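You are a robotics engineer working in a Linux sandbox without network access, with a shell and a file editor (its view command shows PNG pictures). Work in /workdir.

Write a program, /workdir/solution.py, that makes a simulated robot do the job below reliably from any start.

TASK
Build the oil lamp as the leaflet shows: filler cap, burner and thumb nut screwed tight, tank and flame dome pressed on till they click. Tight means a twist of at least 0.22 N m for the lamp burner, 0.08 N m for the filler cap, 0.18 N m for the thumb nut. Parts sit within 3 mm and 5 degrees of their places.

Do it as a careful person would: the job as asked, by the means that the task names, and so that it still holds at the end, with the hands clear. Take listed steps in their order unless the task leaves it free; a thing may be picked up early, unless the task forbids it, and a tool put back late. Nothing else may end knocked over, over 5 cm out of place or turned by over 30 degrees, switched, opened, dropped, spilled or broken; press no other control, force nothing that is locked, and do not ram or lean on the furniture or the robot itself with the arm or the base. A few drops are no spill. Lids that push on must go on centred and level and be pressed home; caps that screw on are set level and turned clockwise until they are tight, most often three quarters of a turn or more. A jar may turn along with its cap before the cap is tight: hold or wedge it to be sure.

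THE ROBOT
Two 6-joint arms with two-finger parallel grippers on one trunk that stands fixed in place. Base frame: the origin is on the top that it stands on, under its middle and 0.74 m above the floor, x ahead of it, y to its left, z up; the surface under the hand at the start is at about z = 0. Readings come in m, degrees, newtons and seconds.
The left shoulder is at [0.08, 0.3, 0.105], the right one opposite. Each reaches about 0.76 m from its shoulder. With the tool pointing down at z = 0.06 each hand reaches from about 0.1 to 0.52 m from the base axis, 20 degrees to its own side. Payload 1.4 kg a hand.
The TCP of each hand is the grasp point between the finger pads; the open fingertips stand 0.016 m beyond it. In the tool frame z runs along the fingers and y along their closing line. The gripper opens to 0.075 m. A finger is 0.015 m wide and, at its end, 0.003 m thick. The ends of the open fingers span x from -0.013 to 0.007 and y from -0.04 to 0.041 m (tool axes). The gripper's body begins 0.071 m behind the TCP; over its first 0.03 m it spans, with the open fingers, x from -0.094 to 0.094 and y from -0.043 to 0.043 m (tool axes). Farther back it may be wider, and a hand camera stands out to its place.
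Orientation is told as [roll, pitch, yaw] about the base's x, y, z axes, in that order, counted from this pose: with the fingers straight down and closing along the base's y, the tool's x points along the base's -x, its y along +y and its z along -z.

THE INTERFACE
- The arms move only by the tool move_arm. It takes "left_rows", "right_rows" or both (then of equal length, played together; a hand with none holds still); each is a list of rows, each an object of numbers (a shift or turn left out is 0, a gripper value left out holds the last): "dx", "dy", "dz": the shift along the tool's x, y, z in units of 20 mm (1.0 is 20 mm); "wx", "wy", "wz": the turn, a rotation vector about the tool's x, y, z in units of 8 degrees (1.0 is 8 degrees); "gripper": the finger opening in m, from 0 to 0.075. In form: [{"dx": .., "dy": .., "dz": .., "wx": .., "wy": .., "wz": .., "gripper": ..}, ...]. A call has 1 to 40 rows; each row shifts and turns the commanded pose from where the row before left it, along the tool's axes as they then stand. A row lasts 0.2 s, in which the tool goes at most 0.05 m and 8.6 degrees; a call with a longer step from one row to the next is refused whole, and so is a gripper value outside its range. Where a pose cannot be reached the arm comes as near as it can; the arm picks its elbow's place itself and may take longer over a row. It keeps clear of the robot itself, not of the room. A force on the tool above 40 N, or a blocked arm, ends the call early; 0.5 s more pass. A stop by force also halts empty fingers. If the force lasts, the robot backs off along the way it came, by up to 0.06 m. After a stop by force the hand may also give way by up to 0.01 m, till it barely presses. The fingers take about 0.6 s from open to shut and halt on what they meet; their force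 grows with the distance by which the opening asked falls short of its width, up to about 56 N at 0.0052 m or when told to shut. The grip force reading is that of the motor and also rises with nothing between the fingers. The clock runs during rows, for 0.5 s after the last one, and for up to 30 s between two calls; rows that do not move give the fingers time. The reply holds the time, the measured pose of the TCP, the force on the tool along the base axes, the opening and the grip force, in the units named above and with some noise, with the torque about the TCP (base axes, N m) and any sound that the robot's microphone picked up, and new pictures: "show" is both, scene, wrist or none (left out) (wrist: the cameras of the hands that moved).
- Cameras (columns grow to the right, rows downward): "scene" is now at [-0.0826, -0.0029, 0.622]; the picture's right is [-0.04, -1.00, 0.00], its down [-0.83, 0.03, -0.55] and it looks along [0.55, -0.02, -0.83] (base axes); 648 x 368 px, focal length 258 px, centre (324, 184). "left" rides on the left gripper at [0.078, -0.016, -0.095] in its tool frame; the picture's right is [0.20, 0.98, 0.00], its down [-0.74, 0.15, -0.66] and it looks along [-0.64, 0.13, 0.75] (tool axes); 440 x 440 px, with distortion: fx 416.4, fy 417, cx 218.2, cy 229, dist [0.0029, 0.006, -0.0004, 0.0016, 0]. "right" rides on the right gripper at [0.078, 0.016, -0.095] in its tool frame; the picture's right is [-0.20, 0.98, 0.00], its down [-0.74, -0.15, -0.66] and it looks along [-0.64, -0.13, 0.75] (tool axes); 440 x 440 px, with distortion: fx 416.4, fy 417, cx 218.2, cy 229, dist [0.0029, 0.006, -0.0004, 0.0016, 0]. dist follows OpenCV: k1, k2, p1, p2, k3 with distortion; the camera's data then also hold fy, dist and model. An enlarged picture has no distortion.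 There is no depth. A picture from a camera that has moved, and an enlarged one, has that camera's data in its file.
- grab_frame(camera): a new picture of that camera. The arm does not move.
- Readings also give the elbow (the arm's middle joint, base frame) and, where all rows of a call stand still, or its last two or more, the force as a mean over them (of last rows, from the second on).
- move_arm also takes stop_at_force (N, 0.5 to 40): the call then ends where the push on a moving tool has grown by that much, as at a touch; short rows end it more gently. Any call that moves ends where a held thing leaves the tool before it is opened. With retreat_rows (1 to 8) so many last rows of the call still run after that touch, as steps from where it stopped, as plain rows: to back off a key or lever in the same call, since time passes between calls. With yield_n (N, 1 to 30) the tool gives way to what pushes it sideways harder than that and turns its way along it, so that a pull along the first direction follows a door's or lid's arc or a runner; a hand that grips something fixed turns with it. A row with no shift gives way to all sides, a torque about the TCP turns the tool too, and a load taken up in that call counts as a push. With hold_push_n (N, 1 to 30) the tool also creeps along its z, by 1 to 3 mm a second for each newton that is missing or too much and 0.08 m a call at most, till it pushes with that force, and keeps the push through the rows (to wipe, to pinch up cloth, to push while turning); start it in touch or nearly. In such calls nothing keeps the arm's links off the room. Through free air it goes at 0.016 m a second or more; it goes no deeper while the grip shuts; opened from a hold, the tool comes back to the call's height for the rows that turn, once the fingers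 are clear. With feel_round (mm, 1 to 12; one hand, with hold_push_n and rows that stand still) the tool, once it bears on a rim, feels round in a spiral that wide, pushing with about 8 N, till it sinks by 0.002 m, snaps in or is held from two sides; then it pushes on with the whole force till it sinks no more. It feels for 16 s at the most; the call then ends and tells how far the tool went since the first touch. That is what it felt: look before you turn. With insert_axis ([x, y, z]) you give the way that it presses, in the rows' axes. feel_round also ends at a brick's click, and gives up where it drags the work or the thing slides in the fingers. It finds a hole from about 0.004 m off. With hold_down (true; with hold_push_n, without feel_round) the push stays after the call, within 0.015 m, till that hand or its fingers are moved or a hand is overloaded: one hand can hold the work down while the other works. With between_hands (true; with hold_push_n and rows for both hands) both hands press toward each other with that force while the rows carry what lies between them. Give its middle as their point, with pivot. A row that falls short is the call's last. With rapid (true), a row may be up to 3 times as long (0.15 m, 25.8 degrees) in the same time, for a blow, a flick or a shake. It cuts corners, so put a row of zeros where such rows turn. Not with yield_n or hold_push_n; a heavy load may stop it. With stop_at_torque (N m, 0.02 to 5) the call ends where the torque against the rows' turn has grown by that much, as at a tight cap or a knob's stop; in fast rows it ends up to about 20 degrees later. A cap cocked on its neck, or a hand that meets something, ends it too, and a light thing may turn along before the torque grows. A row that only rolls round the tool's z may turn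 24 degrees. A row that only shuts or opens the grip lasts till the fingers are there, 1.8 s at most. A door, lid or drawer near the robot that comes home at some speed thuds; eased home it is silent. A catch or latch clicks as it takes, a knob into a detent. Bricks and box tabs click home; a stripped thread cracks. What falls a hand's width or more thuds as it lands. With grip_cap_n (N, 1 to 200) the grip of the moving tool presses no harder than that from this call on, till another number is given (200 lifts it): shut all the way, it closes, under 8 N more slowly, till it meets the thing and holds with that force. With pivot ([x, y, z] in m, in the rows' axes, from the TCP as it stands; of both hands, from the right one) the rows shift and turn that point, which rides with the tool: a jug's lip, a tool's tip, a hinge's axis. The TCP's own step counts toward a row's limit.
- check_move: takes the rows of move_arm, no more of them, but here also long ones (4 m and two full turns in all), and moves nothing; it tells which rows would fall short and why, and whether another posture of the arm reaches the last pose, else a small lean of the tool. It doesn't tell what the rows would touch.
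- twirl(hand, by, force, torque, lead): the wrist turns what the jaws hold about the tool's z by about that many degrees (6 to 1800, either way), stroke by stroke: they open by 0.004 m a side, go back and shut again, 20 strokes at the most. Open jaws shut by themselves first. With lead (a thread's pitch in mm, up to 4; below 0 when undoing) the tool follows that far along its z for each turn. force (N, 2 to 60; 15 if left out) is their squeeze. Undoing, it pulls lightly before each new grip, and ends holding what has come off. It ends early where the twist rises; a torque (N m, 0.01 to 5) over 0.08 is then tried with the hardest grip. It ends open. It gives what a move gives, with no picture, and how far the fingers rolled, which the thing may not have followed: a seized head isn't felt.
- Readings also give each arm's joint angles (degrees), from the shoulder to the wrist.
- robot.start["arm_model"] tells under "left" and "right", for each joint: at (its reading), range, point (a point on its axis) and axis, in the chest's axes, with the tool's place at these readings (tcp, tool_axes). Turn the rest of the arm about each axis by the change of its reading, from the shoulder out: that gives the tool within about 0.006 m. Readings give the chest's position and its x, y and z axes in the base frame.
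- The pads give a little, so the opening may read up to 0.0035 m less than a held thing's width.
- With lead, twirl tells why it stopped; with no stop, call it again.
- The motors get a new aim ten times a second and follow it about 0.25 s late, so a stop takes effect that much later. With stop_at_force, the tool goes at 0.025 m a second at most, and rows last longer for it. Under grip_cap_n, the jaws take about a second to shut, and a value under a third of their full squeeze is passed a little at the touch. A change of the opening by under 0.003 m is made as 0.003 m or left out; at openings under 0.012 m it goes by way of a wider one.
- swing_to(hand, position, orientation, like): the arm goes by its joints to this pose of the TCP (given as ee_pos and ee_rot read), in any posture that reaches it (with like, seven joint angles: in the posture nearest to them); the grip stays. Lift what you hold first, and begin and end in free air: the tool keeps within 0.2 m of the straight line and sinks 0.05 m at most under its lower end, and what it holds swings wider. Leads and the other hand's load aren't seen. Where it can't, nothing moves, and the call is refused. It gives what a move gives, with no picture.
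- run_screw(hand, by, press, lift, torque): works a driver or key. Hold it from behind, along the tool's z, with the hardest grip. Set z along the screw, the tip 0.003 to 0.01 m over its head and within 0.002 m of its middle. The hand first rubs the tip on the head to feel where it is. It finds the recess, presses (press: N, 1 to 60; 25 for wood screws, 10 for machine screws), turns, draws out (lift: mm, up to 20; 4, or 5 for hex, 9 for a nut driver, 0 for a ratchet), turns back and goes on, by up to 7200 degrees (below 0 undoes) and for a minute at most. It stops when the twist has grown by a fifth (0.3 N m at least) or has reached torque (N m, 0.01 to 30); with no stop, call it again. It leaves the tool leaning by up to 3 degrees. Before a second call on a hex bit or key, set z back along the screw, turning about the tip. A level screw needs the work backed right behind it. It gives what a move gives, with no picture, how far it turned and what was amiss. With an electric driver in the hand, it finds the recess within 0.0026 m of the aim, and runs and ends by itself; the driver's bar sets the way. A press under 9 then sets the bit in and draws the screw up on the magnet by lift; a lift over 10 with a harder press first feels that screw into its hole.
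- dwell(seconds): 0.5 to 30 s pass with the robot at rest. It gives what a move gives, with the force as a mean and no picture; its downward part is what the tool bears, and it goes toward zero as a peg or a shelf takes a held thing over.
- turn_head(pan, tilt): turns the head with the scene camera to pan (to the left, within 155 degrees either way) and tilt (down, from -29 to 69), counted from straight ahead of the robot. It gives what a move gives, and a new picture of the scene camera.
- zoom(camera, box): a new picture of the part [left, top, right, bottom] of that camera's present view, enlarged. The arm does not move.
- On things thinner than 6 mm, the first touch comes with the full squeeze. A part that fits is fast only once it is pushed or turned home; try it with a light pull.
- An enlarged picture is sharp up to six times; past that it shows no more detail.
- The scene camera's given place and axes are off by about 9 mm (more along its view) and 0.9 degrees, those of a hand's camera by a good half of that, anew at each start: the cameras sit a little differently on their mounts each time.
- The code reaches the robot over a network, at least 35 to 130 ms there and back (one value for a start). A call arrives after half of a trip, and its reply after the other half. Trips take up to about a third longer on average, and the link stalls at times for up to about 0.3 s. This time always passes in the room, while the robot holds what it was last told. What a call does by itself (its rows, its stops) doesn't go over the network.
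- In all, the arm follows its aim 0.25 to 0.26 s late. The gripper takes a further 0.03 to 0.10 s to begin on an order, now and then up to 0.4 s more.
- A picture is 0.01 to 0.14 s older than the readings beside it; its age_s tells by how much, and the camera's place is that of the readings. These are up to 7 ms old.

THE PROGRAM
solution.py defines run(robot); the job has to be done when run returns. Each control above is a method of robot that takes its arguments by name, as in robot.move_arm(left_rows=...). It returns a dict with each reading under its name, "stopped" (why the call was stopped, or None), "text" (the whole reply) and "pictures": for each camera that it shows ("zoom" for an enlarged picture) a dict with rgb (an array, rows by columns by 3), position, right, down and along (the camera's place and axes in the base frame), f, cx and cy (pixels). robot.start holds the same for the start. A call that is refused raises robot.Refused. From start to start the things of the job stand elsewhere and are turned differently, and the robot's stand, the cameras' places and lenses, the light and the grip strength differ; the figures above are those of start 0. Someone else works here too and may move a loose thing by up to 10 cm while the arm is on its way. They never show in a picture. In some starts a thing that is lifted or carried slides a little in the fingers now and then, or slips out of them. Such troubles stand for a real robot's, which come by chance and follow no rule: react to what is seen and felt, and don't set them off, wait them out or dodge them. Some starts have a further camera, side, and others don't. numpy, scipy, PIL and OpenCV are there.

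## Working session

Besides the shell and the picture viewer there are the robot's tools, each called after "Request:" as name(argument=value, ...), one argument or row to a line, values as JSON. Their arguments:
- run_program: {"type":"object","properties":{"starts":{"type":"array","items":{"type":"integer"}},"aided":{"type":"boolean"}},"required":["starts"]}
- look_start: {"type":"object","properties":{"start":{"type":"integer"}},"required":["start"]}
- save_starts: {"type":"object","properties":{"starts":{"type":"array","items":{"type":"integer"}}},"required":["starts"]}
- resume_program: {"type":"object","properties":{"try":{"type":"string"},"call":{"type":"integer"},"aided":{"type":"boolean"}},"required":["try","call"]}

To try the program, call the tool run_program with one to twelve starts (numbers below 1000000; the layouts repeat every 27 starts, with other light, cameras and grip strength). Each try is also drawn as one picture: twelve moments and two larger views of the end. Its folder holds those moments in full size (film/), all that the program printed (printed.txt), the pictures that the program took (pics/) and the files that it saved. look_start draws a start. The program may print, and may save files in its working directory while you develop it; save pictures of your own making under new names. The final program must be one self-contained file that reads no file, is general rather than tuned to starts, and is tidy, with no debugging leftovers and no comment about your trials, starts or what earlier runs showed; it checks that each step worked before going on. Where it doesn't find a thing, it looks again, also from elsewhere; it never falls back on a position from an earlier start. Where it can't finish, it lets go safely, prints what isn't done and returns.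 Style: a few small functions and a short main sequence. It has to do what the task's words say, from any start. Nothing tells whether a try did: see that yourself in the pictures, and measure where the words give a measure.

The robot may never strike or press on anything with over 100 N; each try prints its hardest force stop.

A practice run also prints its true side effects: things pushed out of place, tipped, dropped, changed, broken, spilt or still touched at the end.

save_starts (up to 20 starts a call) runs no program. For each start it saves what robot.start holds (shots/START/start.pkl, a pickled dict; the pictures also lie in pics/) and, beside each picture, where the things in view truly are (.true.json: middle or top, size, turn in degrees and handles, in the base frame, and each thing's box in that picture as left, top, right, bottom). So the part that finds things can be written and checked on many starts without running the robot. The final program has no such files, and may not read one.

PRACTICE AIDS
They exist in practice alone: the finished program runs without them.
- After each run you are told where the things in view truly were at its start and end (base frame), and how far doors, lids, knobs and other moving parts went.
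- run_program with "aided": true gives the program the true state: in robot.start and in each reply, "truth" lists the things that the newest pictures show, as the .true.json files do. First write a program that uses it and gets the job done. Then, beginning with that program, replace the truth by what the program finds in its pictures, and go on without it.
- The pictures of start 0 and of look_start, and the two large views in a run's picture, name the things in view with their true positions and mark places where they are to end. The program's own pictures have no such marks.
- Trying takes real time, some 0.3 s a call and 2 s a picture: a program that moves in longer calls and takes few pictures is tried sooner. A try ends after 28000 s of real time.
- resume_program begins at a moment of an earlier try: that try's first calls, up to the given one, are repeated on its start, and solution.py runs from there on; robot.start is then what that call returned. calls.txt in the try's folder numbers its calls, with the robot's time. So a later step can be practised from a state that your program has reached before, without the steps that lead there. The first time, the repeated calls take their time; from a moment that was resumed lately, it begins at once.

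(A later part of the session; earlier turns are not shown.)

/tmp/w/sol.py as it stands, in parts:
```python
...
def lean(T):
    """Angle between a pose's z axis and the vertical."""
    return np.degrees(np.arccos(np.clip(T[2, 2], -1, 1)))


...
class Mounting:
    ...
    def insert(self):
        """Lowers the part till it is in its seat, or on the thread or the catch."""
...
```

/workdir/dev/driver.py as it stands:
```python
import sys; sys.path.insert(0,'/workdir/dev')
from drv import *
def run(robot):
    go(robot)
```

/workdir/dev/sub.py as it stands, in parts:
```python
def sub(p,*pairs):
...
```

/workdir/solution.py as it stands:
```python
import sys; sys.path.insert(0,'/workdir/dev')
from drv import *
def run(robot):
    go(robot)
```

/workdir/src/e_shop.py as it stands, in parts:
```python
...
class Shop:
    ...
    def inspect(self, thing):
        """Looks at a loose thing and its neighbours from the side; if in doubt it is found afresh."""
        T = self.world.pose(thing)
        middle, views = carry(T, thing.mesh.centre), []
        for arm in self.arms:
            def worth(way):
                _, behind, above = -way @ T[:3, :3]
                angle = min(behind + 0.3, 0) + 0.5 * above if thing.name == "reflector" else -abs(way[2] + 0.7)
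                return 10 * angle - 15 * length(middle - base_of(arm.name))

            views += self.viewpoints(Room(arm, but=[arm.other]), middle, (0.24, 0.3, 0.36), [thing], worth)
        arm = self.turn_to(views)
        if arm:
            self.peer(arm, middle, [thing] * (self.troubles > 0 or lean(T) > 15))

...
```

```bash
cd /workdir; cat src/f_job.py; cat dev/drv.py
```

```text
from e_shop import *


# ---------------------------------------------------------------- taking and laying down

Grip = collections.namedtuple("Grip", "frames width bite tilt force askews cost", defaults=((0,), 0))
Choice = collections.namedtuple("Choice", "grip frame tilt askew")


def across(*points, yaws=range(0, 360, 15)):
    """Frames at these points (mm) for the pads to bear on, closing along their y axes."""
    return [shift(*np.multiply(point, MM)) @ turn(2, yaw) for point in points for yaw in yaws]


RIM = [DISH @ turn(2, angle) @ shift(0.042, 0, 0.0353) @ turn(1, 78) @ turn(2, yaw)
       for angle in range(0, 360, 30) for yaw in (90, -90)]
ASKEW = (0, -10, 10, -20, 20)
GRIPS = {  # where the pads bear, the width there and how far they reach down (mm), best tilt, squeeze (N)
    "stand": [Grip(across((42, -32, 19), (-42, -32, 19), yaws=(0, 180)), 65.6, 10, 0, 200)],
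    "tank": [Grip(across((0, 0, 34), yaws=(0, 180)), 58, 22, 0, 200, ASKEW)],
    "cap": [Grip(across((0, 0, 9)), 24.8, 11, 10, 30)],
    "washer": [Grip(across((0, 0, 2.4)), 50, 2.8, 0, 15)],
    "burner": [Grip(across((0, 0, 12)), 44, 14, 10, 30)],
    "wick": [Grip(across((0, 0, 98)), 9.1, 7, 25, 15)],
    "collar": [Grip(across((0, 0, 12)), 58, 13, 15, 30)],
    "dome": [Grip(across((0, 0, 21.5)), 36, 9, 15, 200)],
    "reflector": [Grip(across((0, 0, 39), yaws=(90, -90)), 15.5, 16, 60, 200, ASKEW),
                  Grip(across((0, 0, 45), yaws=(90, -90)), 15.5, 16, 60, 200, ASKEW, 1.5),
                  Grip(RIM, 1.1, 10, 0, 200, ASKEW, 3)],
    "nut": [Grip(across((0, 0, 9.5)), 25.6, 10, 30, 30)],
    "chimney": [Grip(across((0, 0, 141)), 39.8, 26, 42, 30)],
}
PAD = np.array([(x, 0, z) for z in np.arange(-12, 16.1, 0.5) for x in np.arange(-30, 6.1, 0.5)
                if x > np.interp(z, *np.array(FINGER)[:, :2].T)]) * MM
BACK = shift(z=-0.06)
SQUAT = ("cap", "burner", "collar", "dome", "nut")
NOWHERE = np.zeros((0, 3))


def lifted(part, tool):
    return shift(z=0.042 if part.name == "wick" else 0.02) @ tool


def opening(grip, spare=22):
    return min(OPEN, (grip.width + spare) * MM)


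def tilted(T, choice):
    return T @ choice.frame @ turn(1, -choice.tilt) @ turn(0, choice.askew)


def grasp_pose(part, T, choice):
    """The tool's pose for holding the part, which is at T."""
    tool = tilted(T, choice) @ DOWN
    heights = PAD @ tool[2, :3]
    bite = min(choice.grip.bite * MM, 1.35 * (tool[2, 3] - carry(T, part.mesh.points)[:, 2].min()))
    return tool @ shift(*-PAD[heights < heights.min() + bite].mean(0))


def squeezed(part, held, choice):
    """The part's pose in the hand once the pads have centred it."""
    point = choice.frame[:3, 3]
    normal = choice.frame[:3, 1] if part.name in ANGULAR else unit(held[1, :3] * (1, 1, 0))
    lever = np.cross(held[:3, :3] @ normal, (0, 1, 0))
    out = nudged(held, np.r_[unit(lever) * np.arcsin(min(length(lever), 1)), 0, 0, 0])
    out[:3, 3] += carry(held, point) * (1, 0, 1) - carry(out, point)
    return out


def touching(shop, part, T):
    """The table, the part and whatever it touches at T."""
    obstacles = Obstacles(shop.world, shop.world.placed())
    gaps = obstacles.gaps(carry(T, part.mesh.samples(200))).min(1)
    return {None, part, *(owner for owner, gap in zip(obstacles.owners, gaps) if gap < 5 * MM)}


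def choices(part, T):
    """Grasps from above in which the fingers meet nothing of the part but what they grip; each with its cost."""
    own = Obstacles(None, [part])
    for grip in GRIPS[part.name]:
        thin = grip.width < 5
        shut = hand_balls("left", opening(grip, 16 if thin else 3))[:2 * len(FINGER_BALLS)]
        for choice in itertools.product([grip], grip.frames, range(-45, 46, 15) if thin else range(-160, 161, 5), grip.askews):
            choice = Choice(*choice)
            _, sideways, upward, _ = tilted(T, choice)[2]
            if upward > 0.45 and (thin or abs(sideways) < 0.45):
                tool = grasp_pose(part, T, choice)
                held = squeezed(part, inverse(tool) @ T, choice)
                if np.min(own.gaps(carry(inverse(held), shut[:, :3]))[1:] - shut[:, 3]) > -MM:
                    cost = grip.cost + abs(choice.tilt - grip.tilt) / 5 + abs(choice.askew) / 3 + 10 * abs(sideways) * (not thin)
                    yield cost, choice, tool, held


def takings(shop, part, but=()):
    """Ways to take the part, best first: the merit, the arm, the choice of grasp and the part's pose in the hand."""
    T, options = shop.world.pose(part), []
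    near = touching(shop, part, T)
    rooms = {grip.width: [Room(arm, opening(grip), near, [arm.other, *but]) for arm in shop.arms] for grip in GRIPS[part.name]}
    for cost, choice, tool, held in choices(part, T):
        for room in rooms[choice.grip.width]:
            ease = room.ease(tool, tool @ BACK, lifted(part, tool))
            if ease > 0:
                tried = sum(np.exp(-length(between(tool, old) * (2, 2, 2, 30, 30, 30)) ** 2)
                            for arm, old in shop.grasps if arm is room.arm)
                options.append((ease - cost - 6 * tried, room.arm, choice, held))
    return sorted(options, key=lambda option: -option[0])


def sight_part(shop, arm, part):
    """Looks at a loose part from close by; if it is not where it should be, it is searched for round there."""
    middle = carry(shop.world.pose(part), part.mesh.centre)
    if part not in shop.look(arm, middle, part.mesh.radius + 0.03, [part]):
        picture, part.local = shop.close_up(arm.camera, middle, 1.0), None
        shop.explain(picture)
        shop.find(picture, part, middle * (1, 1, 0))
        raise Trouble(f"the {part.name} is not where it was")


def grips(arm):
    return -4.5 < arm.gap / MM - arm.choice.grip.width < 2.5


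def check_grip(arm):
    if not grips(arm):
        raise Trouble(f"the {arm.name} hand has no proper grip")


def take(shop, part, arm, choice):
    """Closes in on the part, looking twice on the way, and grips it."""
    world = shop.world

    def goal():
        return grasp_pose(part, world.pose(part), choice)

    arm.choice = choice
    shop.grasps.append((arm, goal()))
    shop.park(arm.other)
    arm.grip(opening(choice.grip))
    arm.travel(joints_for(arm.name, goal() @ BACK))
    sight_part(shop, arm, part)
    arm.glide(goal() @ shift(z=-0.03))
    sight_part(shop, arm, part)
    arm.settle(goal() @ shift(z=-0.02), 1.5 * MM)
    arm.glide(goal() @ shift(z=-0.002), stop_at_force=15)
    arm.settle(goal(), 0.8 * MM)
    arm.grip(0, choice.grip.force)
    check_grip(arm)
    world.put(part, squeezed(part, world.seen_from(arm.hand, part), choice), doubt(1.5, 1.5, 0.7, 0.7), arm.hand)
    arm.load = part


def lift(shop, arm):
    arm.glide(lifted(arm.load, arm.pose()))
    sight_load(shop, arm)


def let_go(shop, arm, parent=None, spare=12):
    """Opens the fingers and draws them back."""
    part, arm.load = arm.load, None
    shop.world.hand_over(part, parent, doubt(1.5, 1.5, 1.5, 1.5))
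    arm.grip(opening(arm.choice.grip, spare))
    arm.glide(arm.pose() @ shift(z=-0.035))


def free_spots(shop, part, avoid):
    """Spots on the table with room round them for the part and a hand."""
    spots = grid(0.025, (0.1, 0.55), (-0.6, 0.6))
    low, high = shop.top.edges
    on = carry(inverse(shop.world.pose(shop.top)), spots)[:, :2]
    spots = spots[np.all((on > low + 0.1) & (on < high - 0.1), axis=1)]
    obstacles = Obstacles(shop.world, [thing for thing in shop.world.placed() if thing is not part])
    room = np.minimum(obstacles.gaps(spots + 0.01 * UP)[1:].min(0), cdist(spots, avoid).min(1, initial=1))
    room -= length(part.mesh.points[:, :2]).max()
    return spots[room > 0.025], room[room > 0.025]


def layings(shop, part, rest, avoid):
    """Poses in which to lay the part down so that it is easy to take again, best first."""
    here, options = shop.world.pose(part)[:3, 3], []
    bases = [base_of(name) for name in (SIDE if part.name != "reflector" else ["left"])]
    for spot, space in zip(*free_spots(shop, part, avoid)):
        base = min(bases, key=lambda base: length(spot - base))
        cost = 10 * abs(length((spot - base)[:2]) - 0.33) + 3 * length(spot - here) - 20 * min(space, 0.07)
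        yaw = heading(spot - base) - 90 * (part.name != "tank")
        options += [(cost + abs(turned) / 100, spot, yaw + turned) for turned in range(-150, 181, 30)]
    return [shift(*spot) @ resting(part, rest, yaw) for _, spot, yaw in sorted(options, key=lambda option: option[0])]


def find_laying(shop, part, ways, avoid=NOWHERE):
    """The best pose on the table that one of these ways of holding the part can reach, and that way."""
    rooms = {arm: Room(arm, opening(GRIPS[part.name][0]), [None], [arm.other, part], loaded=False) for arm in shop.arms}
    for rest in [(tilt + more, roll) for tilt, roll in RESTS[part.name] for more in (0, 15)[:1 + (part.name in SQUAT)]]:
        slope, able = resting(part, rest, 0)[2], []
        for _, arm, choice, held in ways:
            spin = turn(2, (heading(slope) - heading(-held[2])) * (part.name not in ANGULAR))
            if slope @ (spin @ inverse(held))[:, 2] < -0.75 + 0.25 * (part.mesh.radius > 0.05):
                able.append((arm, choice, spin, spin @ inverse(held)))
        for T, (arm, choice, spin, grasp) in itertools.product(layings(shop, part, rest, avoid)[:600] if able else [], able[:30]):
            if rooms[arm].ease(T @ grasp, T @ grasp @ BACK, lifted(part, T @ grasp)) > 6 + 3 * (rest == UPRIGHT):
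                return T @ spin, arm, choice
    raise Trouble(f"no way to move the {part.name}")


def set_aside(shop, part, avoid=NOWHERE):
    """Moves a loose part to a better place on the table."""
    T, arm, choice = find_laying(shop, part, takings(shop, part), avoid)
    take(shop, part, arm, choice)
    lift(shop, arm)
    lay_down(shop, arm, T)


def unload(shop, arm):
    """Lays down what the arm holds."""
    lay_down(shop, arm, find_laying(shop, arm.load, [(0, arm, None, shop.world.seen_from(arm.hand, arm.load))])[0])


def make_room(shop, part):
    """Moves the nearest loose part whose going lets a hand at this one."""
    here = shop.world.pose(part)[:3, 3]
    loose = [thing for thing in shop.in_view() if thing.name in GRIPS and thing.parent is None and thing.name != "stand"]
    for other in sorted(loose, key=lambda thing: length(shop.world.pose(thing)[:3, 3] - here))[1:4]:
        if takings(shop, part, [other]) and takings(shop, other):
            return set_aside(shop, other, here + 0.08 * corners((-1, 0, 1), (-1, 0, 1), [0]))
    raise Trouble(f"no way to take the {part.name}")


def lay_down(shop, arm, T):
    world, part = shop.world, arm.load

    def goal(height):
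        held = world.seen_from(arm.hand, part)
        return shift(z=height) @ (T if part.name in ANGULAR else spun_like(T, planned @ held)) @ inverse(held)

    planned = T @ inverse(world.seen_from(arm.hand, part))
    arm.travel(joints_for(arm.name, goal(0.04)))
    sight_load(shop, arm)
    arm.glide(goal(0.015))
    arm.settle(goal(0.012), 2 * MM)
    arm.follow(arm.line(goal(-0.003), 0.003), stop_at_force=8)
    arm.relax()
    let_go(shop, arm, spare=22)
    world.put(part, T, doubt_lying(part, T))
    sight_part(shop, arm, part)


def sight_load(shop, arm):
    """Measures how the part sits in the hand, where it may have slid or swung round."""
    world, part = shop.world, arm.load
    check_grip(arm)
    if part in shop.look(arm, arm.pose()[:3, 3], 0.03 + part.mesh.radius, [part]):
        return
    picture, held = shop.close_up(arm.camera, arm.pose()[:3, 3], 1.0), world.seen_from(arm.hand, part)
    pivot, options = shift(*carry(held, arm.choice.frame[:3, 3])), [(LEAST_MERIT.get(part.colour, 0.3), held)]
    for angle in range(-90, 91, 15):
        saved = world.x.copy(), world.P.copy()
        world.put(part, pivot @ turn(1, angle) @ inverse(pivot) @ held, SLIDES[1], arm.hand)
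        options.append((world.fit(picture, part, 0.2) * world.colour_share(picture, part), world.seen_from(arm.hand, part)))
        world.x, world.P = saved
    best = max(options, key=lambda option: option[0])[1]
    world.put(part, best, SLIDES[1], arm.hand)
    if best is held and arm.choice.grip.width < 5:
        arm.load = part.local = None
        raise Trouble(f"the {part.name} is not in the grip")


# ---------------------------------------------------------------- the stand's place

PLATE = np.array([p for p in corners(np.linspace(-81, 81, 9), np.linspace(-79, 79, 9), [8]) if abs(p[:2]).max() > 78]) * MM


def slide_path(start, goal, delay, bow):
    """Poses of the stand on a bowed way from start to goal; it begins to turn after a share of that way."""
    step, times = between(start, goal), np.linspace(0, 1 + delay, 24)
    aside = 4 * bow * np.cross(UP, unit(step[3:]))
    return [nudged(start, np.r_[step[:3] * turned, (step[3:] + aside * (1 - gone)) * gone])
            for turned, gone in zip(np.maximum(times - delay, 0), np.minimum(times, 1))]


def plan_slide(shop):
    """The path to a place where both arms can work on the lamp, and the parts that lie in the way."""
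    world, stand = shop.world, shop.things["stand"]
    start = world.pose(stand)
    obstacles = Obstacles(world, [thing for thing in world.placed() if thing is not stand])
    now, plans = obstacles.gaps(carry(start, PLATE)).min(1), []
    for spot, delay, bow in itertools.product(grid(0.02, (0.19, 0.3), (-0.12, 0.081)), (0, 0.5, 1), (0, -0.04, 0.04)):
        goal = shift(*spot) @ turn(2, heading(spot - base_of("left")) - 62)
        path = slide_path(start, goal, delay, bow)
        swept = np.vstack([carry(T, PLATE) for T in path])
        passing, staying = obstacles.gaps(swept).min(1), obstacles.gaps(carry(goal, PLATE)).min(1)
        tall = np.array([owner is shop.things["chimney"] for owner in obstacles.owners])
        hit = (passing < np.minimum(0.015, now - 0.002) + 0.06 * tall) | (staying < 0.025 + 0.08 * tall)
        blockers = {owner for owner, blocked in zip(obstacles.owners[1:], hit[1:]) if blocked}
        cost = sum(1 if thing.name in GRIPS and thing.name not in ("wick", "washer") else 20 for thing in blockers)
        plans.append((cost + 12 * length(spot - (0.25, 0, 0)) + 0.1 * delay + 5 * abs(bow), path, blockers, swept))
    return min(plans, key=lambda plan: plan[0])[1:]


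def slide_on(shop, path):
    """Drags the stand by a pair of its clips as far along the path as one grasp allows."""
    world, stand, options = shop.world, shop.things["stand"], []
    for _, arm, choice, held in takings(shop, stand)[:60]:
        room, count = Room(arm, OPEN, [None], [arm.other, stand]), 0
        post = Obstacles(world, [stand])
        for T in path:
            tool = T @ inverse(held)
            if room.ease(tool, tool @ BACK) < 4:
                break
            links = arm_balls(arm.name, joints_for(arm.name, tool), BODY_BALLS)
            if np.min(post.gaps(carry(path[0] @ inverse(T), links[:, :3])) - links[:, 3]) < 0.012:
                break
            count += 1
        options.append((count - len(options) / 20, count, arm, choice))
    if not options or max(count for _, count, _, _ in options) < 3:
        raise Trouble("no way to move the stand")
    _, count, arm, choice = max(options, key=lambda option: option[0])
    take(shop, stand, arm, choice)
    tools = [T @ inverse(world.seen_from(arm.hand, stand)) for T in path[:count]]
    arm.follow([joints_for(arm.name, T) for a, b in zip(tools, tools[1:]) for T in straight(a, b)])
    arm.relax()
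    let_go(shop, arm)
    T = world.pose(stand)
    world.put(stand, shift(*T[:2, 3]) @ turn(2, heading(T[:, 0])), doubt(0.1, 5, 8, 0.2))
    sight_part(shop, arm, stand)
    return path[count - 1:]
from har import *
def final(shop):
    o=[]
    for n in STEPS:
        t=shop.things[n]
        if t.known() and t.mounted: o.append('%s %.1f/%.1f/%.1f'%(n,*off_seat(shop,t)))
    T('== final',' '.join(o))
_build=g_mount.build
def build(shop,part):
    if part.name=='tank': calib(shop);T(report(shop))
    r=_build(shop,part);T('== built',part.name,r,'t%.0f real %.0f cpu %.0f'%(S.sim,time.time()-S.t0,time.process_time()));S.shop=shop
    return r
g_mount.build=build
def go(robot):
    try: g_mount.run(Proxy(robot));final(S.shop)
    except Exception:
        import traceback;T('!! CRASH\n'+'\n'.join(l[:160] for l in traceback.format_exc().split('\n') if '^^' not in l and 'har.py' not in l and "T('>'" not in l)[-900:])
def twist_probe(n):
    f=Screwing.tighten
    def g(sc):
        f(sc);arm=sc.arm;s0=sc.spin();A=arm.aim;ax=shift(*(arm.aim@inverse(sc.grasp))[:3,3]);o=[]
        for k in range(1,n):
            r=arm.play([ax@turn(2,-1.5*k)@inverse(ax)@A]*4);o.append('%.1f:%.1f/%.2f'%(1.5*k,wrapped(s0-sc.spin()),r[arm.name+'_torque'][2])+extra(r))
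        T('== TW',sc.part.name,*o);arm.relax()
    Screwing.tighten=g
```

```bash
cd /workdir; cat src/d_arm.py; cat dev/sub.py; cat dev/tr.sh
```

```text
from c_vision import *


# ---------------------------------------------------------------- keeping clear

LEVERS = np.radians([0.5, 0.5, 0.45, 0.28, 0.22, 0.16])
PARKED = np.array([0.0, -25, 70, 45, 90, 0])
TABLE = block((-2000, 2000), (-2000, 2000), (-100, 0))
RANDOM = np.random.default_rng(0)


class Obstacles:
    """The table's block and those of some things, as they stand in the world or else in their own frames."""

    def __init__(self, world, things):
        blocks = [(thing, world.pose(thing) @ T if world else T, *rest) for thing in things for T, *rest in thing.blocks]
        self.owners, poses, halves, rounded = zip((None, *TABLE), *blocks)
        self.views = np.array([inverse(T) for T in poses])
        self.halves, self.rounded = np.array(halves)[:, None], np.array(rounded)

    def gaps(self, points):
        """The distance of each block from each point."""
        at = points @ self.views[:, :3, :3].swapaxes(1, 2) + self.views[:, None, :3, 3]
        at[self.rounded, :, 0], at[self.rounded, :, 1] = length(at[self.rounded, :, :2]), 0
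        beyond = np.abs(at) - self.halves
        return length(np.maximum(beyond, 0)) + np.minimum(beyond.max(2), 0)


class Room:
    """What an arm must keep clear of; its fingers and load may come close to the near things."""

    def __init__(self, arm, gap=None, near=(), but=(), loaded=True):
        world, other = arm.world, arm.other
        self.arm = arm
        self.obstacles = Obstacles(world, [thing for thing in world.placed() if thing is not arm.load and thing not in but])
        self.others = arm_balls(other.name, PARKED if other in but else other.joints(), hand_balls(other.name, other.gap))
        self.balls = hand_balls(arm.name, arm.gap if gap is None else gap)
        if arm.load and loaded:
            points = carry(world.seen_from(arm.hand, arm.load), arm.load.mesh.samples(50))
            self.balls = np.vstack([np.c_[points, np.zeros(50)], self.balls])
        tips = np.arange(len(self.balls) + 2 + len(LINK_BALLS)) < len(self.balls) - len(BODY_BALLS) - len(STALK_BALLS)
        self.lenient = np.array([owner in near for owner in self.obstacles.owners])[:, None] & tips
        self.lenient[[owner is world.things["trunk"] for owner in self.obstacles.owners], -len(LINK_BALLS):2 - len(LINK_BALLS)] = True

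    def clearance(self, q):
        balls = arm_balls(self.arm.name, q, self.balls)
        at, radii = balls[:, :3], balls[:, 3]
        gaps = self.obstacles.gaps(at) - radii
        others = cdist(at, self.others[:, :3]) - radii[:, None] - self.others[:, 3]
        upper = slice(-len(LINK_BALLS), 3 - len(LINK_BALLS))
        own = cdist(at[:len(self.balls)], at[upper]) - radii[:len(self.balls), None] - radii[upper]
        wrist = length(at[-1, :2] - base_of(self.arm.name)[:2]) - 0.07
        return min(np.where(self.lenient & (gaps > -MM), 1, gaps).min(), others.min() - 0.01, 3 * own.min(), 3 * wrist)

    def ease(self, *poses, scale=1):
        """How easily the tool takes these poses (0 to 15); -inf if it cannot take one."""
        joints = [joints_for(self.arm.name, T) for T in poses]
        room = min(joint_room(self.arm.readings(q)) for q in joints)
        clearance = min(self.clearance(q) for q in joints) / scale if room > 4 else 0
        return min(clearance / 0.002, 10.0) + min(room / 4, 5.0) if clearance > 0.004 else -np.inf


class Router:
    """Finds a way between two postures that keeps a margin, or less where the ends force it."""

    def __init__(self, room, start, goal, margin):
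        self.room, self.ends, self.margin = room, np.array([start, goal]), margin
        self.tight = np.array([room.clearance(q) for q in self.ends]) - 2 * MM

    def reach(self, a, b):
        """The farthest posture on the straight way from a to b."""
        way, done, share = length((b - a) * LEVERS), 0.0, 0.0
        while done < 1:
            q = a + share * (b - a)
            needed = min(self.margin, np.min(self.tight + 0.15 * length((self.ends - q) * LEVERS)))
            spare = self.room.clearance(q) - needed
            if spare < 0:
                return a + done * (b - a)
            done, share = share, min(1.0, share + (0.7 * spare + 0.006) / max(way, 1e-6))
        return b

    def sample(self):
        """A posture near the straight way, drawn more or less toward the parked one."""
        q = self.ends[0] + RANDOM.random() * (self.ends[1] - self.ends[0])
        q = q + RANDOM.random() ** 2 * (PARKED - q) * (0, 1, 1, 1, 1, 0) + RANDOM.normal(0, (10, 8, 10, 15, 10, 20))
        return np.clip(q, LOWEST + 6, HIGHEST - 6)

    def way(self):
        start, goal = self.ends
        trees = [[[start]], [[goal]]]
        for attempt in range(400):
            self.margin *= 0.6 if attempt % 100 == 99 else 1
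            target = self.sample() if attempt else goal
            for tree in trees if attempt % 2 == 0 else trees[::-1]:
                branch = min(tree, key=lambda branch: length((branch[-1] - target) * LEVERS))
                target = self.reach(branch[-1], target)
                tree.append(branch + [target])
            if trees[0][-1][-1] is trees[1][-1][-1]:
                return self.shortened(trees[0][-1] + trees[1][-1][-2::-1])
        return None

    def shortened(self, path):
        for rounds in range(3):
            if rounds:
                path = [q for a, b in zip(path, path[1:]) for q in (a, (2 * a + b) / 3, (a + 2 * b) / 3)] + path[-1:]
            kept, i = path[:1], 0
            while i < len(path) - 1:
                i = next(j for j in range(len(path) - 1, i, -1) if j == i + 1 or self.reach(path[i], path[j]) is path[j])
                kept.append(path[i])
            path = kept
        return path


# ---------------------------------------------------------------- an arm

DEAD_BAND = np.array([0.08, 0.15, 0.0, 0.45, 0.5, 0.45])
ROW_UNITS = np.repeat([np.radians(8), 0.02], 3)
OPEN = 0.075
STIFFNESS = 3000.0


class Arm:
    """Moves one arm to true poses, allowing for the errors and the friction of its joints."""

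    def __init__(self, shop, name):
        self.shop, self.world, self.name = shop, shop.world, name
        start = shop.robot.start
        self.aim = pose_of(start[name + "_ee_pos"], start[name + "_ee_rot"])
        self.hand = self.world.add_hand(name, joints_for(name, self.aim))
        self.camera, self.fingers = self.world.add(Thing(name + " camera")), self.world.add(Thing(name + " fingers"))
        self.camera.lens = lens_of(name, start["pictures"][name])
        self.world.put(self.camera, inverse(self.aim) @ camera_pose(start["pictures"][name]), doubt(0.5, 0.5, 4, 4), self.hand)
        self.world.put(self.fingers, np.eye(4), doubt(), self.hand)
        self.way, self.gap = np.zeros(6), -1.0
        self.load = self.choice = self.other = None
        self.read(start)

    def read(self, reply):
        self.world.moved(self.hand, joints_for(self.name, pose_of(reply[self.name + "_ee_pos"], reply[self.name + "_ee_rot"])))
        if abs(reply[self.name + "_finger_gap"] - self.gap) > 0.15 * MM:
            self.gap = reply[self.name + "_finger_gap"]
            self.fingers.mesh = finger_mesh(self.gap)

    def pose(self):
        return self.world.pose(self.hand)

    def joints(self):
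        return self.hand.q + self.world.joint_errors(self.hand, self.hand.q)

    def readings(self, q):
        return q - self.world.joint_errors(self.hand, q) if np.isfinite(q[0]) else q

    def resting_aim(self):
        """The commanded pose at which the arm would stand as it does, pressing on nothing."""
        return tool_pose(self.name, self.hand.q + DEAD_BAND * self.way)

    def play(self, aims, **options):
        """Commands these poses, a row each; the reply's "stopped" also tells of a row that fell short."""
        for first in range(0, len(aims), 40):
            rows = []
            for aim in aims[first:first + 40]:
                step = between(np.eye(4), inverse(self.aim) @ aim) / ROW_UNITS
                rows.append(dict(zip(("wx", "wy", "wz", "dx", "dy", "dz"), step.tolist())))
                self.aim = aim
            reply = self.shop.call("move_arm", **{self.name + "_rows": rows}, **options)
            if reply["stopped"] or "out of reach" in reply["text"]:
                self.aim = self.resting_aim()
                return dict(reply, stopped=reply["stopped"] or "out of reach")
        return reply

    def follow(self, path, rest=2, **options):
        """Goes through true postures, with each joint led by its dead band."""
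        aims, last = [self.aim], self.hand.q
        for q in map(self.readings, path):
            if joint_room(q) < -1.5:
                raise Trouble("a pose is out of reach")
            turning = (np.abs(q - last) > 0.12) | ((q - last) * self.way > 0)
            self.way, last = np.where(turning, np.sign(q - last), self.way), np.where(turning, q, last)
            aims += straight(aims[-1], tool_pose(self.name, q + DEAD_BAND * self.way), 0.045, 8.0)
        return self.play(aims[1:] + aims[-1:] * rest, **options)

    def move(self, path, trust=1.0, **options):
        """Follows a path through free air, and takes the place reached as the new reckoning."""
        reply = self.follow(path, **options)
        self.aim = nudged(self.aim, trust * between(self.aim, self.resting_aim()))
        if reply["stopped"]:
            raise Trouble(f"the {self.name} arm was stopped: {reply['stopped']}")

    def relax(self):
        """Stops pressing."""
        self.play(straight(self.aim, self.resting_aim()))

    def feel_down(self, reach, force):
        """Presses down and feels round for a hole, then stops pressing."""
        axis = -self.pose()[2, :3]
        reply = self.play([self.aim] * 2, hold_push_n=force, feel_round=reach, insert_axis=axis.tolist())
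        self.aim = shift(z=-reply[self.name + "_wrist_force"][2] / STIFFNESS) @ self.resting_aim()
        self.relax()

    def line(self, T, step=0.01):
        return [joints_for(self.name, pose) for pose in straight(self.pose(), T, step)]

    def glide(self, T, **options):
        self.move(self.line(T), **options)

    def travel(self, q, margin=0.02):
        """Goes to a posture round whatever is in the way."""
        if joint_room(self.readings(q)) < 0:
            raise Trouble("a pose is out of reach")
        way = Router(Room(self), self.joints(), q, margin).way()
        if not way:
            raise Trouble(f"no free way for the {self.name} arm")
        self.go_along(way)

    def go_along(self, way):
        """Goes through these postures, with a halt at each."""
        path = []
        for a, b in zip(way, way[1:]):
            rows = int(length((b - a) * LEVERS) / (0.025 if self.load else 0.04)) + 2
            path += [a + (b - a) * (1 - np.cos(np.pi * (i + 1) / rows)) / 2 for i in range(rows)]
        if len(path) > 14:
            self.move(path[:-6])
        self.move(path[-6 * (len(path) > 14):])

    def settle(self, T, within, point=(0, 0, 0), upward=1.0, tries=5):
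        """Corrects till a point that rides with the tool is in place; the wrist moves only if it must."""
        for attempt in range(tries):
            q, wanted = self.joints(), joints_for(self.name, T)
            wrist = np.abs(wanted - q)[3:] > 0.8 + 0.5 * attempt
            if not wrist.any() and length((carry(T, point) - carry(self.pose(), point)) * (1, 1, upward)) < within:
                return
            q[3:] = np.where(wrist, wanted[3:], q[3:])
            for _ in range(2):
                pose, joints, axes = chain(self.name, q)
                at = carry(pose, point)
                q[:3] += np.degrees(np.linalg.solve(np.cross(axes[:3], at - joints[:3]).T, carry(T, point) - at))
            self.move([q], trust=0.6)

    def grip(self, gap, force=200):
        self.shop.call("move_arm", **{self.name + "_rows": [{"gripper": float(min(gap, OPEN))}]}, grip_cap_n=force)

    def rise(self):
        """Leaves the start pose straight upward, leaning out as far as the wrist needs."""
        T = self.pose()
        outward = turn(2, SIDE[self.name] * self.joints()[0])
        axis = outward[:3, 1]
        heights = np.linspace(T[2, 3], 0.3, 9)[1:]
        self.move([joints_for(self.name, nudged(T, np.r_[-axis * max(z - 0.14, 0) * 4.9, 0, 0, z - T[2, 3]])) for z in heights])


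def lens_of(name, data):
    """A camera's name, focal length, centre and picture size."""
    return name, data["f"], np.array([data["cx"], data["cy"]]), np.array(np.shape(data["rgb"])[1::-1])
def sub(p,*pairs):
    p='/workdir/src/'+p;s=open(p).read()
    for a,b in pairs:
        if isinstance(a,tuple):
            assert s.count(a[0])==1,(p,a[0],s.count(a[0]))
            i=s.index(a[0]);j=s.index(a[1],i+1) if a[1] else len(s);s=s[:i]+b+s[j:]
        else:
            assert s.count(a)==1,(p,a,s.count(a))
            s=s.replace(a,b)
    open(p,'w').write(s)
#!/bin/bash
# usage: tr.sh run fromPattern [maxlines] : the trace without plain moves and good looks
awk -v pat="$2" '$0~pat{p=1} p' /workdir/runs/$1/trace.txt | grep -v "^     dq" | awk '!/^#/ || /stop_at|stopped|heard|hold_push|reach/' | awk '!/ look /||/MISS/' | sed "s/{'grip_cap_n': /{c/; s/'stop_at_/'/; s/fingers [0-9.\/]*, //; s/  */ /g; s/ sd \[.*//; s/ p \[[^]]*\]//" | cut -c1-${4:-170} | head -${3:-80}
```

```bash
cd /workdir; cat src/c_vision.py
```

```text
from b_things import *


# ---------------------------------------------------------------- pictures

class Picture:
    """A picture without distortion from the camera that the Thing `camera` stands for."""

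    def __init__(self, camera, data):
        self.camera, self.f, self.centre = camera, float(data["f"]), np.array([data["cx"], data["cy"]], float)
        self.rgb = cv2.GaussianBlur(np.asarray(data["rgb"], np.float32), (0, 0), 0.8)
        self.size = np.array(self.rgb.shape[1::-1])
        grey = self.rgb.mean(2, keepdims=True)
        vivid = 2 * self.rgb - 1.3 * grey
        scale = 0.5 / (cv2.GaussianBlur(grey, (0, 0), 2.5)[..., None] + 40)
        self.slopes = [cv2.Sobel(vivid, -1, *way, ksize=1) * scale for way in ((1, 0), (0, 1))]
        self.faint = 0.012 + 2 * np.median(np.hypot(*map(length, self.slopes)))
        self.maps = {}

    def pixels(self, points):
        return points[..., :2] / np.maximum(points[..., 2:], 1e-3) * self.f + self.centre

    def holds(self, uv, border=2):
        return np.all((uv >= border) & (uv < self.size - border), axis=-1)

    def read(self, image, uv):
        """The image's values at an array of pixel places."""
        flat = uv.reshape(-1, 2).astype(np.float32)
        rows = np.resize(flat, (len(flat) // 1024 + 1, 1024, 2))
        values = cv2.remap(image, rows, None, cv2.INTER_LINEAR).reshape(-1, *image.shape[2:])
        return values[:len(flat)].reshape(uv.shape[:-1] + image.shape[2:])

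    def steps(self, uv, normals, reach):
        """Edges met within reach along each normal: their offsets and strengths (0 to 1)."""
        offsets = np.arange(-reach, reach + 1.0)
        along = normals[:, ::-1] * (1, -1)
        lines = uv[:, None] + offsets[:, None] * normals[:, None]
        gx, gy = (sum(self.read(g, lines + k * along[:, None]) for k in (-2, 0, 2)) / 3 for g in self.slopes)
        nx, ny = normals.T[..., None, None]
        size, askew = length(gx * nx + gy * ny), length(gx * ny - gy * nx)
        before, here, after = size[:, :-2], size[:, 1:-1], size[:, 2:]
        strength = np.maximum(here - 1.5 * askew[:, 1:-1], 0) * ((here > before) & (here >= after))
        fraction = 0.5 * (after - before) / np.maximum(2 * here - before - after, 1e-9)
        return offsets[1:-1] + np.clip(fraction, -0.5, 0.5), strength ** 2 / (strength ** 2 + self.faint ** 2)

    def grain(self, blur):
        """The direction of the edges near each pixel, as cosine and sine of its double."""
        if blur not in self.maps:
            gx, gy = self.slopes
            xx, yy, xy = (np.sum(a * b, axis=2) for a, b in ((gx, gx), (gy, gy), (gx, gy)))
            pair = np.dstack([xx - yy, 2 * xy]) / (xx + yy + self.faint ** 2)[..., None]
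            self.maps[blur] = cv2.GaussianBlur(pair, (0, 0), blur) * np.hypot(1, 0.7 * blur)
        return self.maps[blur]

    def erase(self, uv):
        """Wipes out the edges at these pixels, so that no other thing is matched to them."""
        keep = np.ones(self.rgb.shape[:2], np.float32)
        keep[uv[:, 1].astype(int), uv[:, 0].astype(int)] = 0
        keep = cv2.erode(keep, np.ones((5, 5), np.uint8))[..., None]
        self.slopes, self.maps = [slopes * keep for slopes in self.slopes], {"tints": self.tints()}

    def tints(self):
        """Red against green, green against blue and brightness, all relative to the table's."""
        if "tints" not in self.maps:
            r, g, b = np.log(self.rgb + 8).transpose(2, 0, 1)
            tints = np.dstack([r - g, g - b, (r + g + b) / 3])
            table = (tints[..., 0] > 0) & (tints[..., 1] < -0.06) & (self.rgb.mean(2) > 60)
            if table.mean() > 0.1 or self.camera.table is None:
                self.camera.table = np.median(tints[table], axis=0) if table.any() else TABLE_TINT
            self.maps["tints"] = tints - self.camera.table.astype(np.float32)
        return self.maps["tints"]

    def likeness(self, colour):
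        """How well each pixel suits a colour (0 to 1); a mirror may show any."""
        if colour == "mirror":
            return 1 - 0.4 * self.likeness("table")
        if colour not in self.maps:
            low, high = np.array(COLOURS[colour], np.float32).T
            beyond = np.maximum(np.maximum(low - self.tints(), self.tints() - high), 0) / np.float32([0.04, 0.04, 0.15])
            self.maps[colour] = np.exp(-0.5 * np.sum(beyond ** 2, axis=2))
        return self.maps[colour]


# ---------------------------------------------------------------- what is known

JOINT_OFFSETS = np.radians([1.2, 0.7, 0.7, 2.2, 1.0, 2.5])
JOINT_GIVE = np.radians([0, 0.035, 0.05, 0.55, 0.7, 0])
JOINT_SLACK = np.radians([0.06, 0.06, 0.06, 0.1, 0.1, 0.1])


def doubt(tilt=0.0, yaw=0.0, across=0.0, up=0.0):
    """Standard deviations of a pose, from degrees and mm."""
    return np.r_[np.radians([tilt, tilt, yaw]), np.array([across, across, up]) * MM]


def skew(v):
    return np.array([[0, -v[2], v[1]], [v[2], 0, -v[0]], [-v[1], v[0], 0]])


class World:
    """The things, and a Kalman filter over the errors of their poses and of the arms' joints."""

    def __init__(self):
        self.things = {}
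        self.x = np.zeros(0)
        self.P = np.zeros((0, 0))

    def add(self, thing, size=6):
        thing.slot = slice(len(self.x), len(self.x) + size)
        self.x, self.P = np.pad(self.x, (0, size)), np.pad(self.P, (0, size))
        self.things[thing.name] = thing
        return thing

    def add_hand(self, name, q):
        hand = self.add(Thing(name), 18)
        hand.q = q
        self.forget(hand, np.r_[JOINT_OFFSETS, 0.25 * JOINT_GIVE, JOINT_SLACK])
        self.x[hand.slot][6:12] = JOINT_GIVE
        return hand

    def forget(self, thing, sigma):
        self.x[thing.slot], self.P[thing.slot], self.P[:, thing.slot] = 0, 0, 0
        self.loosen(thing, sigma)

    def loosen(self, thing, sigma):
        self.P[thing.slot, thing.slot] += np.diag(np.square(sigma))

    def put(self, thing, T, sigma, parent=None):
        """The thing is at T in its parent's frame, give or take sigma."""
        thing.parent, thing.local = parent, T
        self.forget(thing, sigma)

    def hand_over(self, thing, parent, sigma):
        """The thing stays where it is and moves with another parent from now on."""
        self.put(thing, inverse(self.pose(parent)) @ self.pose(thing), sigma, parent)

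    def moved(self, hand, q):
        """New readings of an arm: the farther it went, the more its slack has changed."""
        way = np.abs(q - hand.q)
        keep = np.exp(-np.minimum(way, 1) * 0.15 - way.max() / 40)
        slack = np.arange(hand.slot.stop - 6, hand.slot.stop)
        self.x[slack] *= keep
        self.P[slack] *= keep[:, None]
        self.P[:, slack] *= keep
        self.P[slack, slack] += (1 - keep ** 2) * JOINT_SLACK ** 2
        hand.q = q

    def age(self, camera):
        """A little fresh doubt before each picture keeps the filter willing to learn."""
        self.loosen(camera, doubt(0.02, 0.02, 0.04, 0.04))
        if camera.parent:
            self.loosen(camera.parent, np.r_[0.015 * JOINT_OFFSETS, np.zeros(12)])

    def joint_errors(self, hand, q):
        offset, give, slack = self.x[hand.slot].reshape(3, 6)
        return np.degrees(offset + give * weight_torques(hand.name, q) + slack)

    def placed(self):
        return [thing for thing in self.things.values() if thing.local is not None and thing.known()]

    def pose(self, thing):
        if thing is None:
            return np.eye(4)
        if thing.q is not None:
            return tool_pose(thing.name, thing.q + self.joint_errors(thing, thing.q))
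        return self.pose(thing.parent) @ nudged(thing.local, self.x[thing.slot])

    def seen_from(self, other, thing):
        return inverse(self.pose(other)) @ self.pose(thing)

    def twists(self, thing):
        """How each state turns and shifts the thing, about the base's origin."""
        if thing is None:
            return np.zeros((6, len(self.x)))
        J = self.twists(thing.parent)
        if thing.q is not None:
            _, points, axes = chain(thing.name, thing.q + self.joint_errors(thing, thing.q))
            joints = np.vstack([axes.T, np.cross(points, axes).T])
            J[:, thing.slot] = np.hstack([joints, joints * weight_torques(thing.name, thing.q), joints])
        else:
            R = self.pose(thing.parent)[:3, :3]
            J[:, thing.slot] = np.block([[R, 0 * R], [skew(self.pose(thing)[:3, 3]) @ R, R]])
        return J

    def relative_twists(self, other, thing):
        """The same relative to another thing, in that one's frame."""
        T = inverse(self.pose(other))
        R = T[:3, :3]
        return np.block([[R, 0 * R], [skew(T[:3, 3]) @ R, R]]) @ (self.twists(thing) - self.twists(other))

    def spread(self, other, thing, point):
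        """Covariance of a point of the thing, in the other thing's frame."""
        at = carry(self.seen_from(other, thing), point)
        G = np.hstack([-skew(at), np.eye(3)]) @ self.relative_twists(other, thing)
        return G @ self.P @ G.T

    # ------------------------------------------------------------ fitting

    def arms_before(self, camera):
        """Middles (camera frame) and radii of the balls that cover the arms before a camera."""
        balls = np.vstack([arm_balls(hand.name, hand.q + self.joint_errors(hand, hand.q),
                                     hand_balls(hand.name, 0)[2 * len(FINGER_BALLS):])
                           for hand in self.things.values() if hand.q is not None and hand is not camera.parent])
        at = carry(inverse(self.pose(camera)), balls[:, :3])
        return at[at[:, 2] > 0.02], balls[at[:, 2] > 0.02, 3]

    def in_sight(self, picture, points):
        """Which points (camera frame) are in the picture with nothing known before them."""
        seen = picture.holds(picture.pixels(points), 4) & (points[:, 2] > 0.02)
        for thing in self.placed():
            if thing.mesh and thing.colour != "glass":
                seen[seen] = ~thing.mesh.hides(self.seen_from(picture.camera, thing), points[seen])
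        at, radii = self.arms_before(picture.camera)
        before = length(at) < length(points)[:, None]
        return seen & ~np.any(before & (length(np.cross(unit(points)[:, None], at)) < radii), axis=1)

    def edge_points(self, picture, thing, count=400):
        """Visible points on the thing's edges, in its own frame, with their normals in the picture."""
        T = self.seen_from(picture.camera, thing)
        points, normals = edge_points(picture, thing.mesh, T, 8 * count)
        inside = np.flatnonzero(picture.holds(picture.pixels(carry(T, points))))
        inside = inside[::len(inside) // count + 1]
        seen = inside[self.in_sight(picture, carry(T, points[inside]))]
        return points[seen], normals[seen]

    def slide(self, picture, thing):
        """Coarse match: moves the estimate across the picture to where its edges suit best."""
        points, normals = self.edge_points(picture, thing, 200)
        if len(points) < 12:
            return
        at = carry(self.seen_from(picture.camera, thing), points)
        G = self.relative_twists(picture.camera, thing)
        middle = at.mean(0)
        H = picture.f / middle[2] * np.c_[np.eye(2), -middle[:2] / middle[2]] @ np.c_[-skew(middle), np.eye(3)] @ G
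        S = H @ self.P @ H.T + np.eye(2)
        reach = np.minimum(3.5 * np.sqrt(np.diag(S)), 200)
        step = max(1.5, reach.max() / 30)
        shifts = corners(*(np.arange(-(r // step), r // step + 1) * step for r in reach), [0])[:, :2]
        gain = self.P @ H.T @ np.linalg.inv(S)
        twists = shifts @ (G @ gain).T
        uv = picture.pixels(at + np.cross(twists[:, None, :3], at) + twists[:, None, 3:])
        score = match(picture, uv, normals, round(step)) - 0.005 * np.sum(shifts @ np.linalg.inv(S) * shifts, axis=1)
        self.x = self.x + gain @ shifts[np.argmax(score)]

    def refine(self, picture, thing, prior, widths):
        """Pulls the thing's edges onto the picture's, with ever less tolerance; gives their support."""
        points, normals = self.edge_points(picture, thing)
        if len(points) < 25:
            return None
        at = carry(self.seen_from(picture.camera, thing), points)
        start = picture.pixels(at)
        noise = np.hypot(0.7, 0.2 * MM * picture.f / at[:, 2].mean())
        offsets, strengths = picture.steps(start, normals, int(3 * noise * widths[0]) + 2)
        for width in widths:
            at = carry(self.seen_from(picture.camera, thing), points)
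            gaps = offsets - np.sum((picture.pixels(at) - start) * normals, axis=1)[:, None]
            near = strengths * np.exp(-0.5 * (gaps / (noise * width)) ** 2)
            gap, support = np.take_along_axis(gaps, near.argmax(1)[:, None], 1)[:, 0], near.max(1)
            pull = picture.f / at[:, 2:] * np.c_[normals, -np.sum(normals * at[:, :2], axis=1) / at[:, 2]]
            A = np.c_[np.cross(at, pull), pull]
            weights = support / (support + 0.2) * min(1, 40 / len(points)) / (noise ** 2 * max(width, 1))
            G = self.relative_twists(picture.camera, thing)
            information = A.T @ (weights[:, None] * A)
            gain = self.P @ G.T @ np.linalg.inv(np.eye(6) + information @ G @ self.P @ G.T)
            self.x = prior + gain @ A.T @ (weights * (gap + A @ G @ (self.x - prior)))
        return support.mean(), self.P - gain @ information @ G @ self.P

    def fit(self, picture, thing, least=0.45, wide=6.0):
        """Fits the thing to the picture and keeps the result if it is good; gives its quality."""
        prior, middle = self.x, carry(self.seen_from(picture.camera, thing), thing.mesh.centre)
        if not picture.holds(picture.pixels(middle), -picture.f * thing.mesh.radius / max(middle[2], 0.02)):
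            return 0.0
        self.slide(picture, thing)
        for widths in ([wide, wide, 0.7 * wide, 0.5 * wide], [0.5 * wide, 2, 2, 1.5], [1.5, 1, 1, 1]):
            result = self.refine(picture, thing, prior, widths)
            if result is None:
                self.x = prior
                return 0.0
        quality, P = result
        change = self.x - prior
        surprise = change @ np.linalg.pinv(self.P, 1e-10, hermitian=True) @ change
        if quality < least or surprise > 40:
            self.x = prior
            return 0.0
        self.P = (P + P.T) / 2
        return quality

    def refit(self, picture, thing, least, doubts):
        """Fits a thing that may have moved by one of these doubts; a larger one must fit clearly better."""
        saved, best = (self.x, self.P), (0.0, self.x, self.P)
        for sigma in doubts:
            self.x, self.P = saved[0], saved[1].copy()
            self.loosen(thing, sigma)
            quality = self.fit(picture, thing, least)
            if quality > 1.12 * best[0]:
                best = quality, self.x, self.P
        quality, self.x, self.P = best
        return quality

    def respin(self, picture, thing):
        """The reflector's dish looks alike at every turn: takes the turn at which the sleeve shows best, and tells how well."""
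        start, sleeve, options = self.seen_from(thing.parent, thing), Mesh(*SLEEVE), []
        self.x = self.x.copy()
        self.x[thing.slot] = 0
        for angle in range(-60, 61, 5):
            thing.local = start @ DISH @ turn(2, angle) @ inverse(DISH)
            T = self.seen_from(picture.camera, thing)
            points, normals = edge_points(picture, sleeve, T, 150)
            seen = self.in_sight(picture, carry(T, points))
            suits = match(picture, picture.pixels(carry(T, points[seen])), normals[seen], 1.5) if seen.any() else 0
            options.append((np.sqrt(seen.mean()) * (suits - 0.1) - 0.02 * bool(angle) - abs(angle) / 1500, angle, thing.local))
        score, angle, thing.local = max(options, key=lambda option: option[0])
        if angle:
            self.loosen(thing, doubt(3, 3, 1, 1))
            self.fit(picture, thing, 0.2)
        return score

    # ------------------------------------------------------------ searching

    def showing(self, picture, thing):
        """Pixels that show the thing, and which share they are of all that it turns to the camera."""
        T = self.seen_from(picture.camera, thing)
        points = carry(T, thing.mesh.samples(150, inverse(T)[:3, 3]))
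        seen = self.in_sight(picture, points)
        return picture.pixels(points[seen]), seen.sum() / max(np.sum(~thing.mesh.hides(T, points)), 1)

    def colour_share(self, picture, thing):
        """How much of the thing shows with the colour that it should have."""
        uv, share = self.showing(picture, thing)
        return picture.read(picture.likeness(thing.colour), uv).mean() * min(share / 0.6, 1) if len(uv) else 0.0

    def covered(self, picture):
        """Mask of the pixels that show the arms or a known thing on which nothing lies."""
        mask = np.zeros(picture.rgb.shape[:2], np.uint8)
        for at, radius in zip(*self.arms_before(picture.camera)):
            cv2.circle(mask, picture.pixels(at).astype(int).tolist(), int(picture.f * radius * length(at) / at[2] ** 2), 1, -1)
        for thing in self.placed():
            if thing.mesh and thing.name != "rack":
                points = carry(self.seen_from(picture.camera, thing), thing.mesh.points)
                for face in thing.mesh.faces[np.all(points[thing.mesh.faces, 2] > 0.02, axis=1)]:
                    cv2.fillConvexPoly(mask, picture.pixels(points[face]).astype(np.int32), 1)
        return cv2.dilate(mask, np.ones((7, 7), np.uint8))

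    def explain(self, picture, thing):
        """Takes a known thing's edges out of the picture."""
        points = self.edge_points(picture, thing, int(8000 * thing.mesh.radius) + 300)[0]
        picture.erase(picture.pixels(carry(self.seen_from(picture.camera, thing), points)))

    def guesses(self, picture, thing, rests, spots, step):
        """Scores and poses, best first, of the thing lying in one of the rests at one of the spots."""
        view = inverse(self.pose(picture.camera))
        mesh, likeness, fresh = thing.mesh, picture.likeness(thing.colour), 1 - np.float32(0.6) * self.covered(picture)
        middles = carry(view, spots + carry(rests[0], mesh.centre))
        if not len(spots) or middles[:, 2].max() < 0.03:
            return []
        scale = picture.f / np.median(middles[middles[:, 2] > 0.03, 2])
        nearby = cv2.blur(likeness, (int(1.2 * mesh.radius * scale) + 1,) * 2)
        spots = spots[(picture.read(nearby, picture.pixels(middles)) > 0.06) & (middles[:, 2] > 0.03)]
        cell = np.unique(spots // (0.16 * picture.f / scale), axis=0, return_inverse=True)[1].ravel()
        found = []
        for group, rest in itertools.product([spots[cell == c] for c in np.unique(cell)], rests):
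            T = view @ shift(*group.mean(0)) @ rest
            eye, moves = inverse(T)[:3, 3], (group - group.mean(0))[:, None] @ view[:3, :3].T
            inside = carry(T, mesh.samples(40, eye))
            colour = picture.read(likeness, picture.pixels(inside[~mesh.hides(T, inside)] + moves)).mean(1)
            good = np.flatnonzero(colour > max(0.12, 0.5 * colour.max()))
            if len(good):
                points, normals = edge_points(picture, mesh, T, 120)
                seen = ~mesh.hides(T, carry(T, points))
                uv = picture.pixels(carry(T, points[seen]) + moves[good])
                score = match(picture, uv, normals[seen], int(np.ceil(0.7 * step * scale))) + 0.3 * colour[good]
                score *= picture.read(fresh, uv).mean(1)
                found.append((score.max(), shift(*group[good[score.argmax()]]) @ rest))
        return sorted(found, key=lambda guess: -guess[0])

    def search(self, picture, thing, rests, spots, step, doubt_of, tries):
        """Tries the best guesses in turn; gives the merit and the fitted pose of each."""
        saved = self.x.copy(), self.P.copy(), thing.parent, thing.local
        tried, results = [], []
        for _, T in self.guesses(picture, thing, rests, spots, step):
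            if len(tried) < tries and all(apart(thing.mesh, T, other) > 0.3 * thing.mesh.radius for other in tried):
                tried.append(T)
                self.put(thing, T, doubt_of(thing, T))
                quality = self.fit(picture, thing, 0.2)
                if quality > 0.35 and thing.name == "reflector":
                    quality += self.respin(picture, thing)
                if quality and plausible(thing.mesh, T, self.pose(thing)):
                    results.append((quality * (0.4 + 0.6 * self.colour_share(picture, thing)), self.pose(thing)))
                self.x, self.P, thing.parent, thing.local = saved[0].copy(), saved[1].copy(), *saved[2:]
        return sorted(results, key=lambda result: -result[0])


def apart(mesh, A, B):
    """How far the mesh's points lie apart in two poses, on average."""
    return length(carry(A, mesh.points[::7]) - carry(B, mesh.points[::7])).mean()


def plausible(mesh, guess, fitted):
    """Whether a fitted pose still rests about as the guess did."""
    sunk = carry(guess, mesh.points)[:, 2].min() - carry(fitted, mesh.points)[:, 2].min()
    return abs(sunk) < 0.012 and length(guess[2, :3] - fitted[2, :3]) < 0.3


def edge_points(picture, mesh, T, count):
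    """Points on the edges of a mesh posed at T before the camera, and their normals in the picture."""
    edges, fractions = mesh.outline(inverse(T)[:3, 3], count)
    a, b = mesh.points[mesh.edges[edges].T]
    along = unit(picture.pixels(carry(T, b)) - picture.pixels(carry(T, a)))
    return a + fractions[:, None] * (b - a), along[:, ::-1] * (1, -1)


def match(picture, uv, normals, blur):
    """How well edges with these normals suit the picture, for each set of pixel places."""
    nx, ny = normals.T
    return np.mean(np.minimum(np.sum(picture.read(picture.grain(blur), uv) * np.c_[nx * nx - ny * ny, 2 * nx * ny],
                                     axis=-1), 0.8), axis=-1)
```

```bash
cd /workdir; python3 - <<'E'
import sys; sys.path.insert(0,'dev')
from sub import sub
sub('e_shop.py',("[thing] * (self.troubles > 0 or lean(T) > 15))","[thing] if self.troubles or lean(T) > 15 else [])"))
E
cp dev/driver.py solution.py
```

```text
(no output)
```

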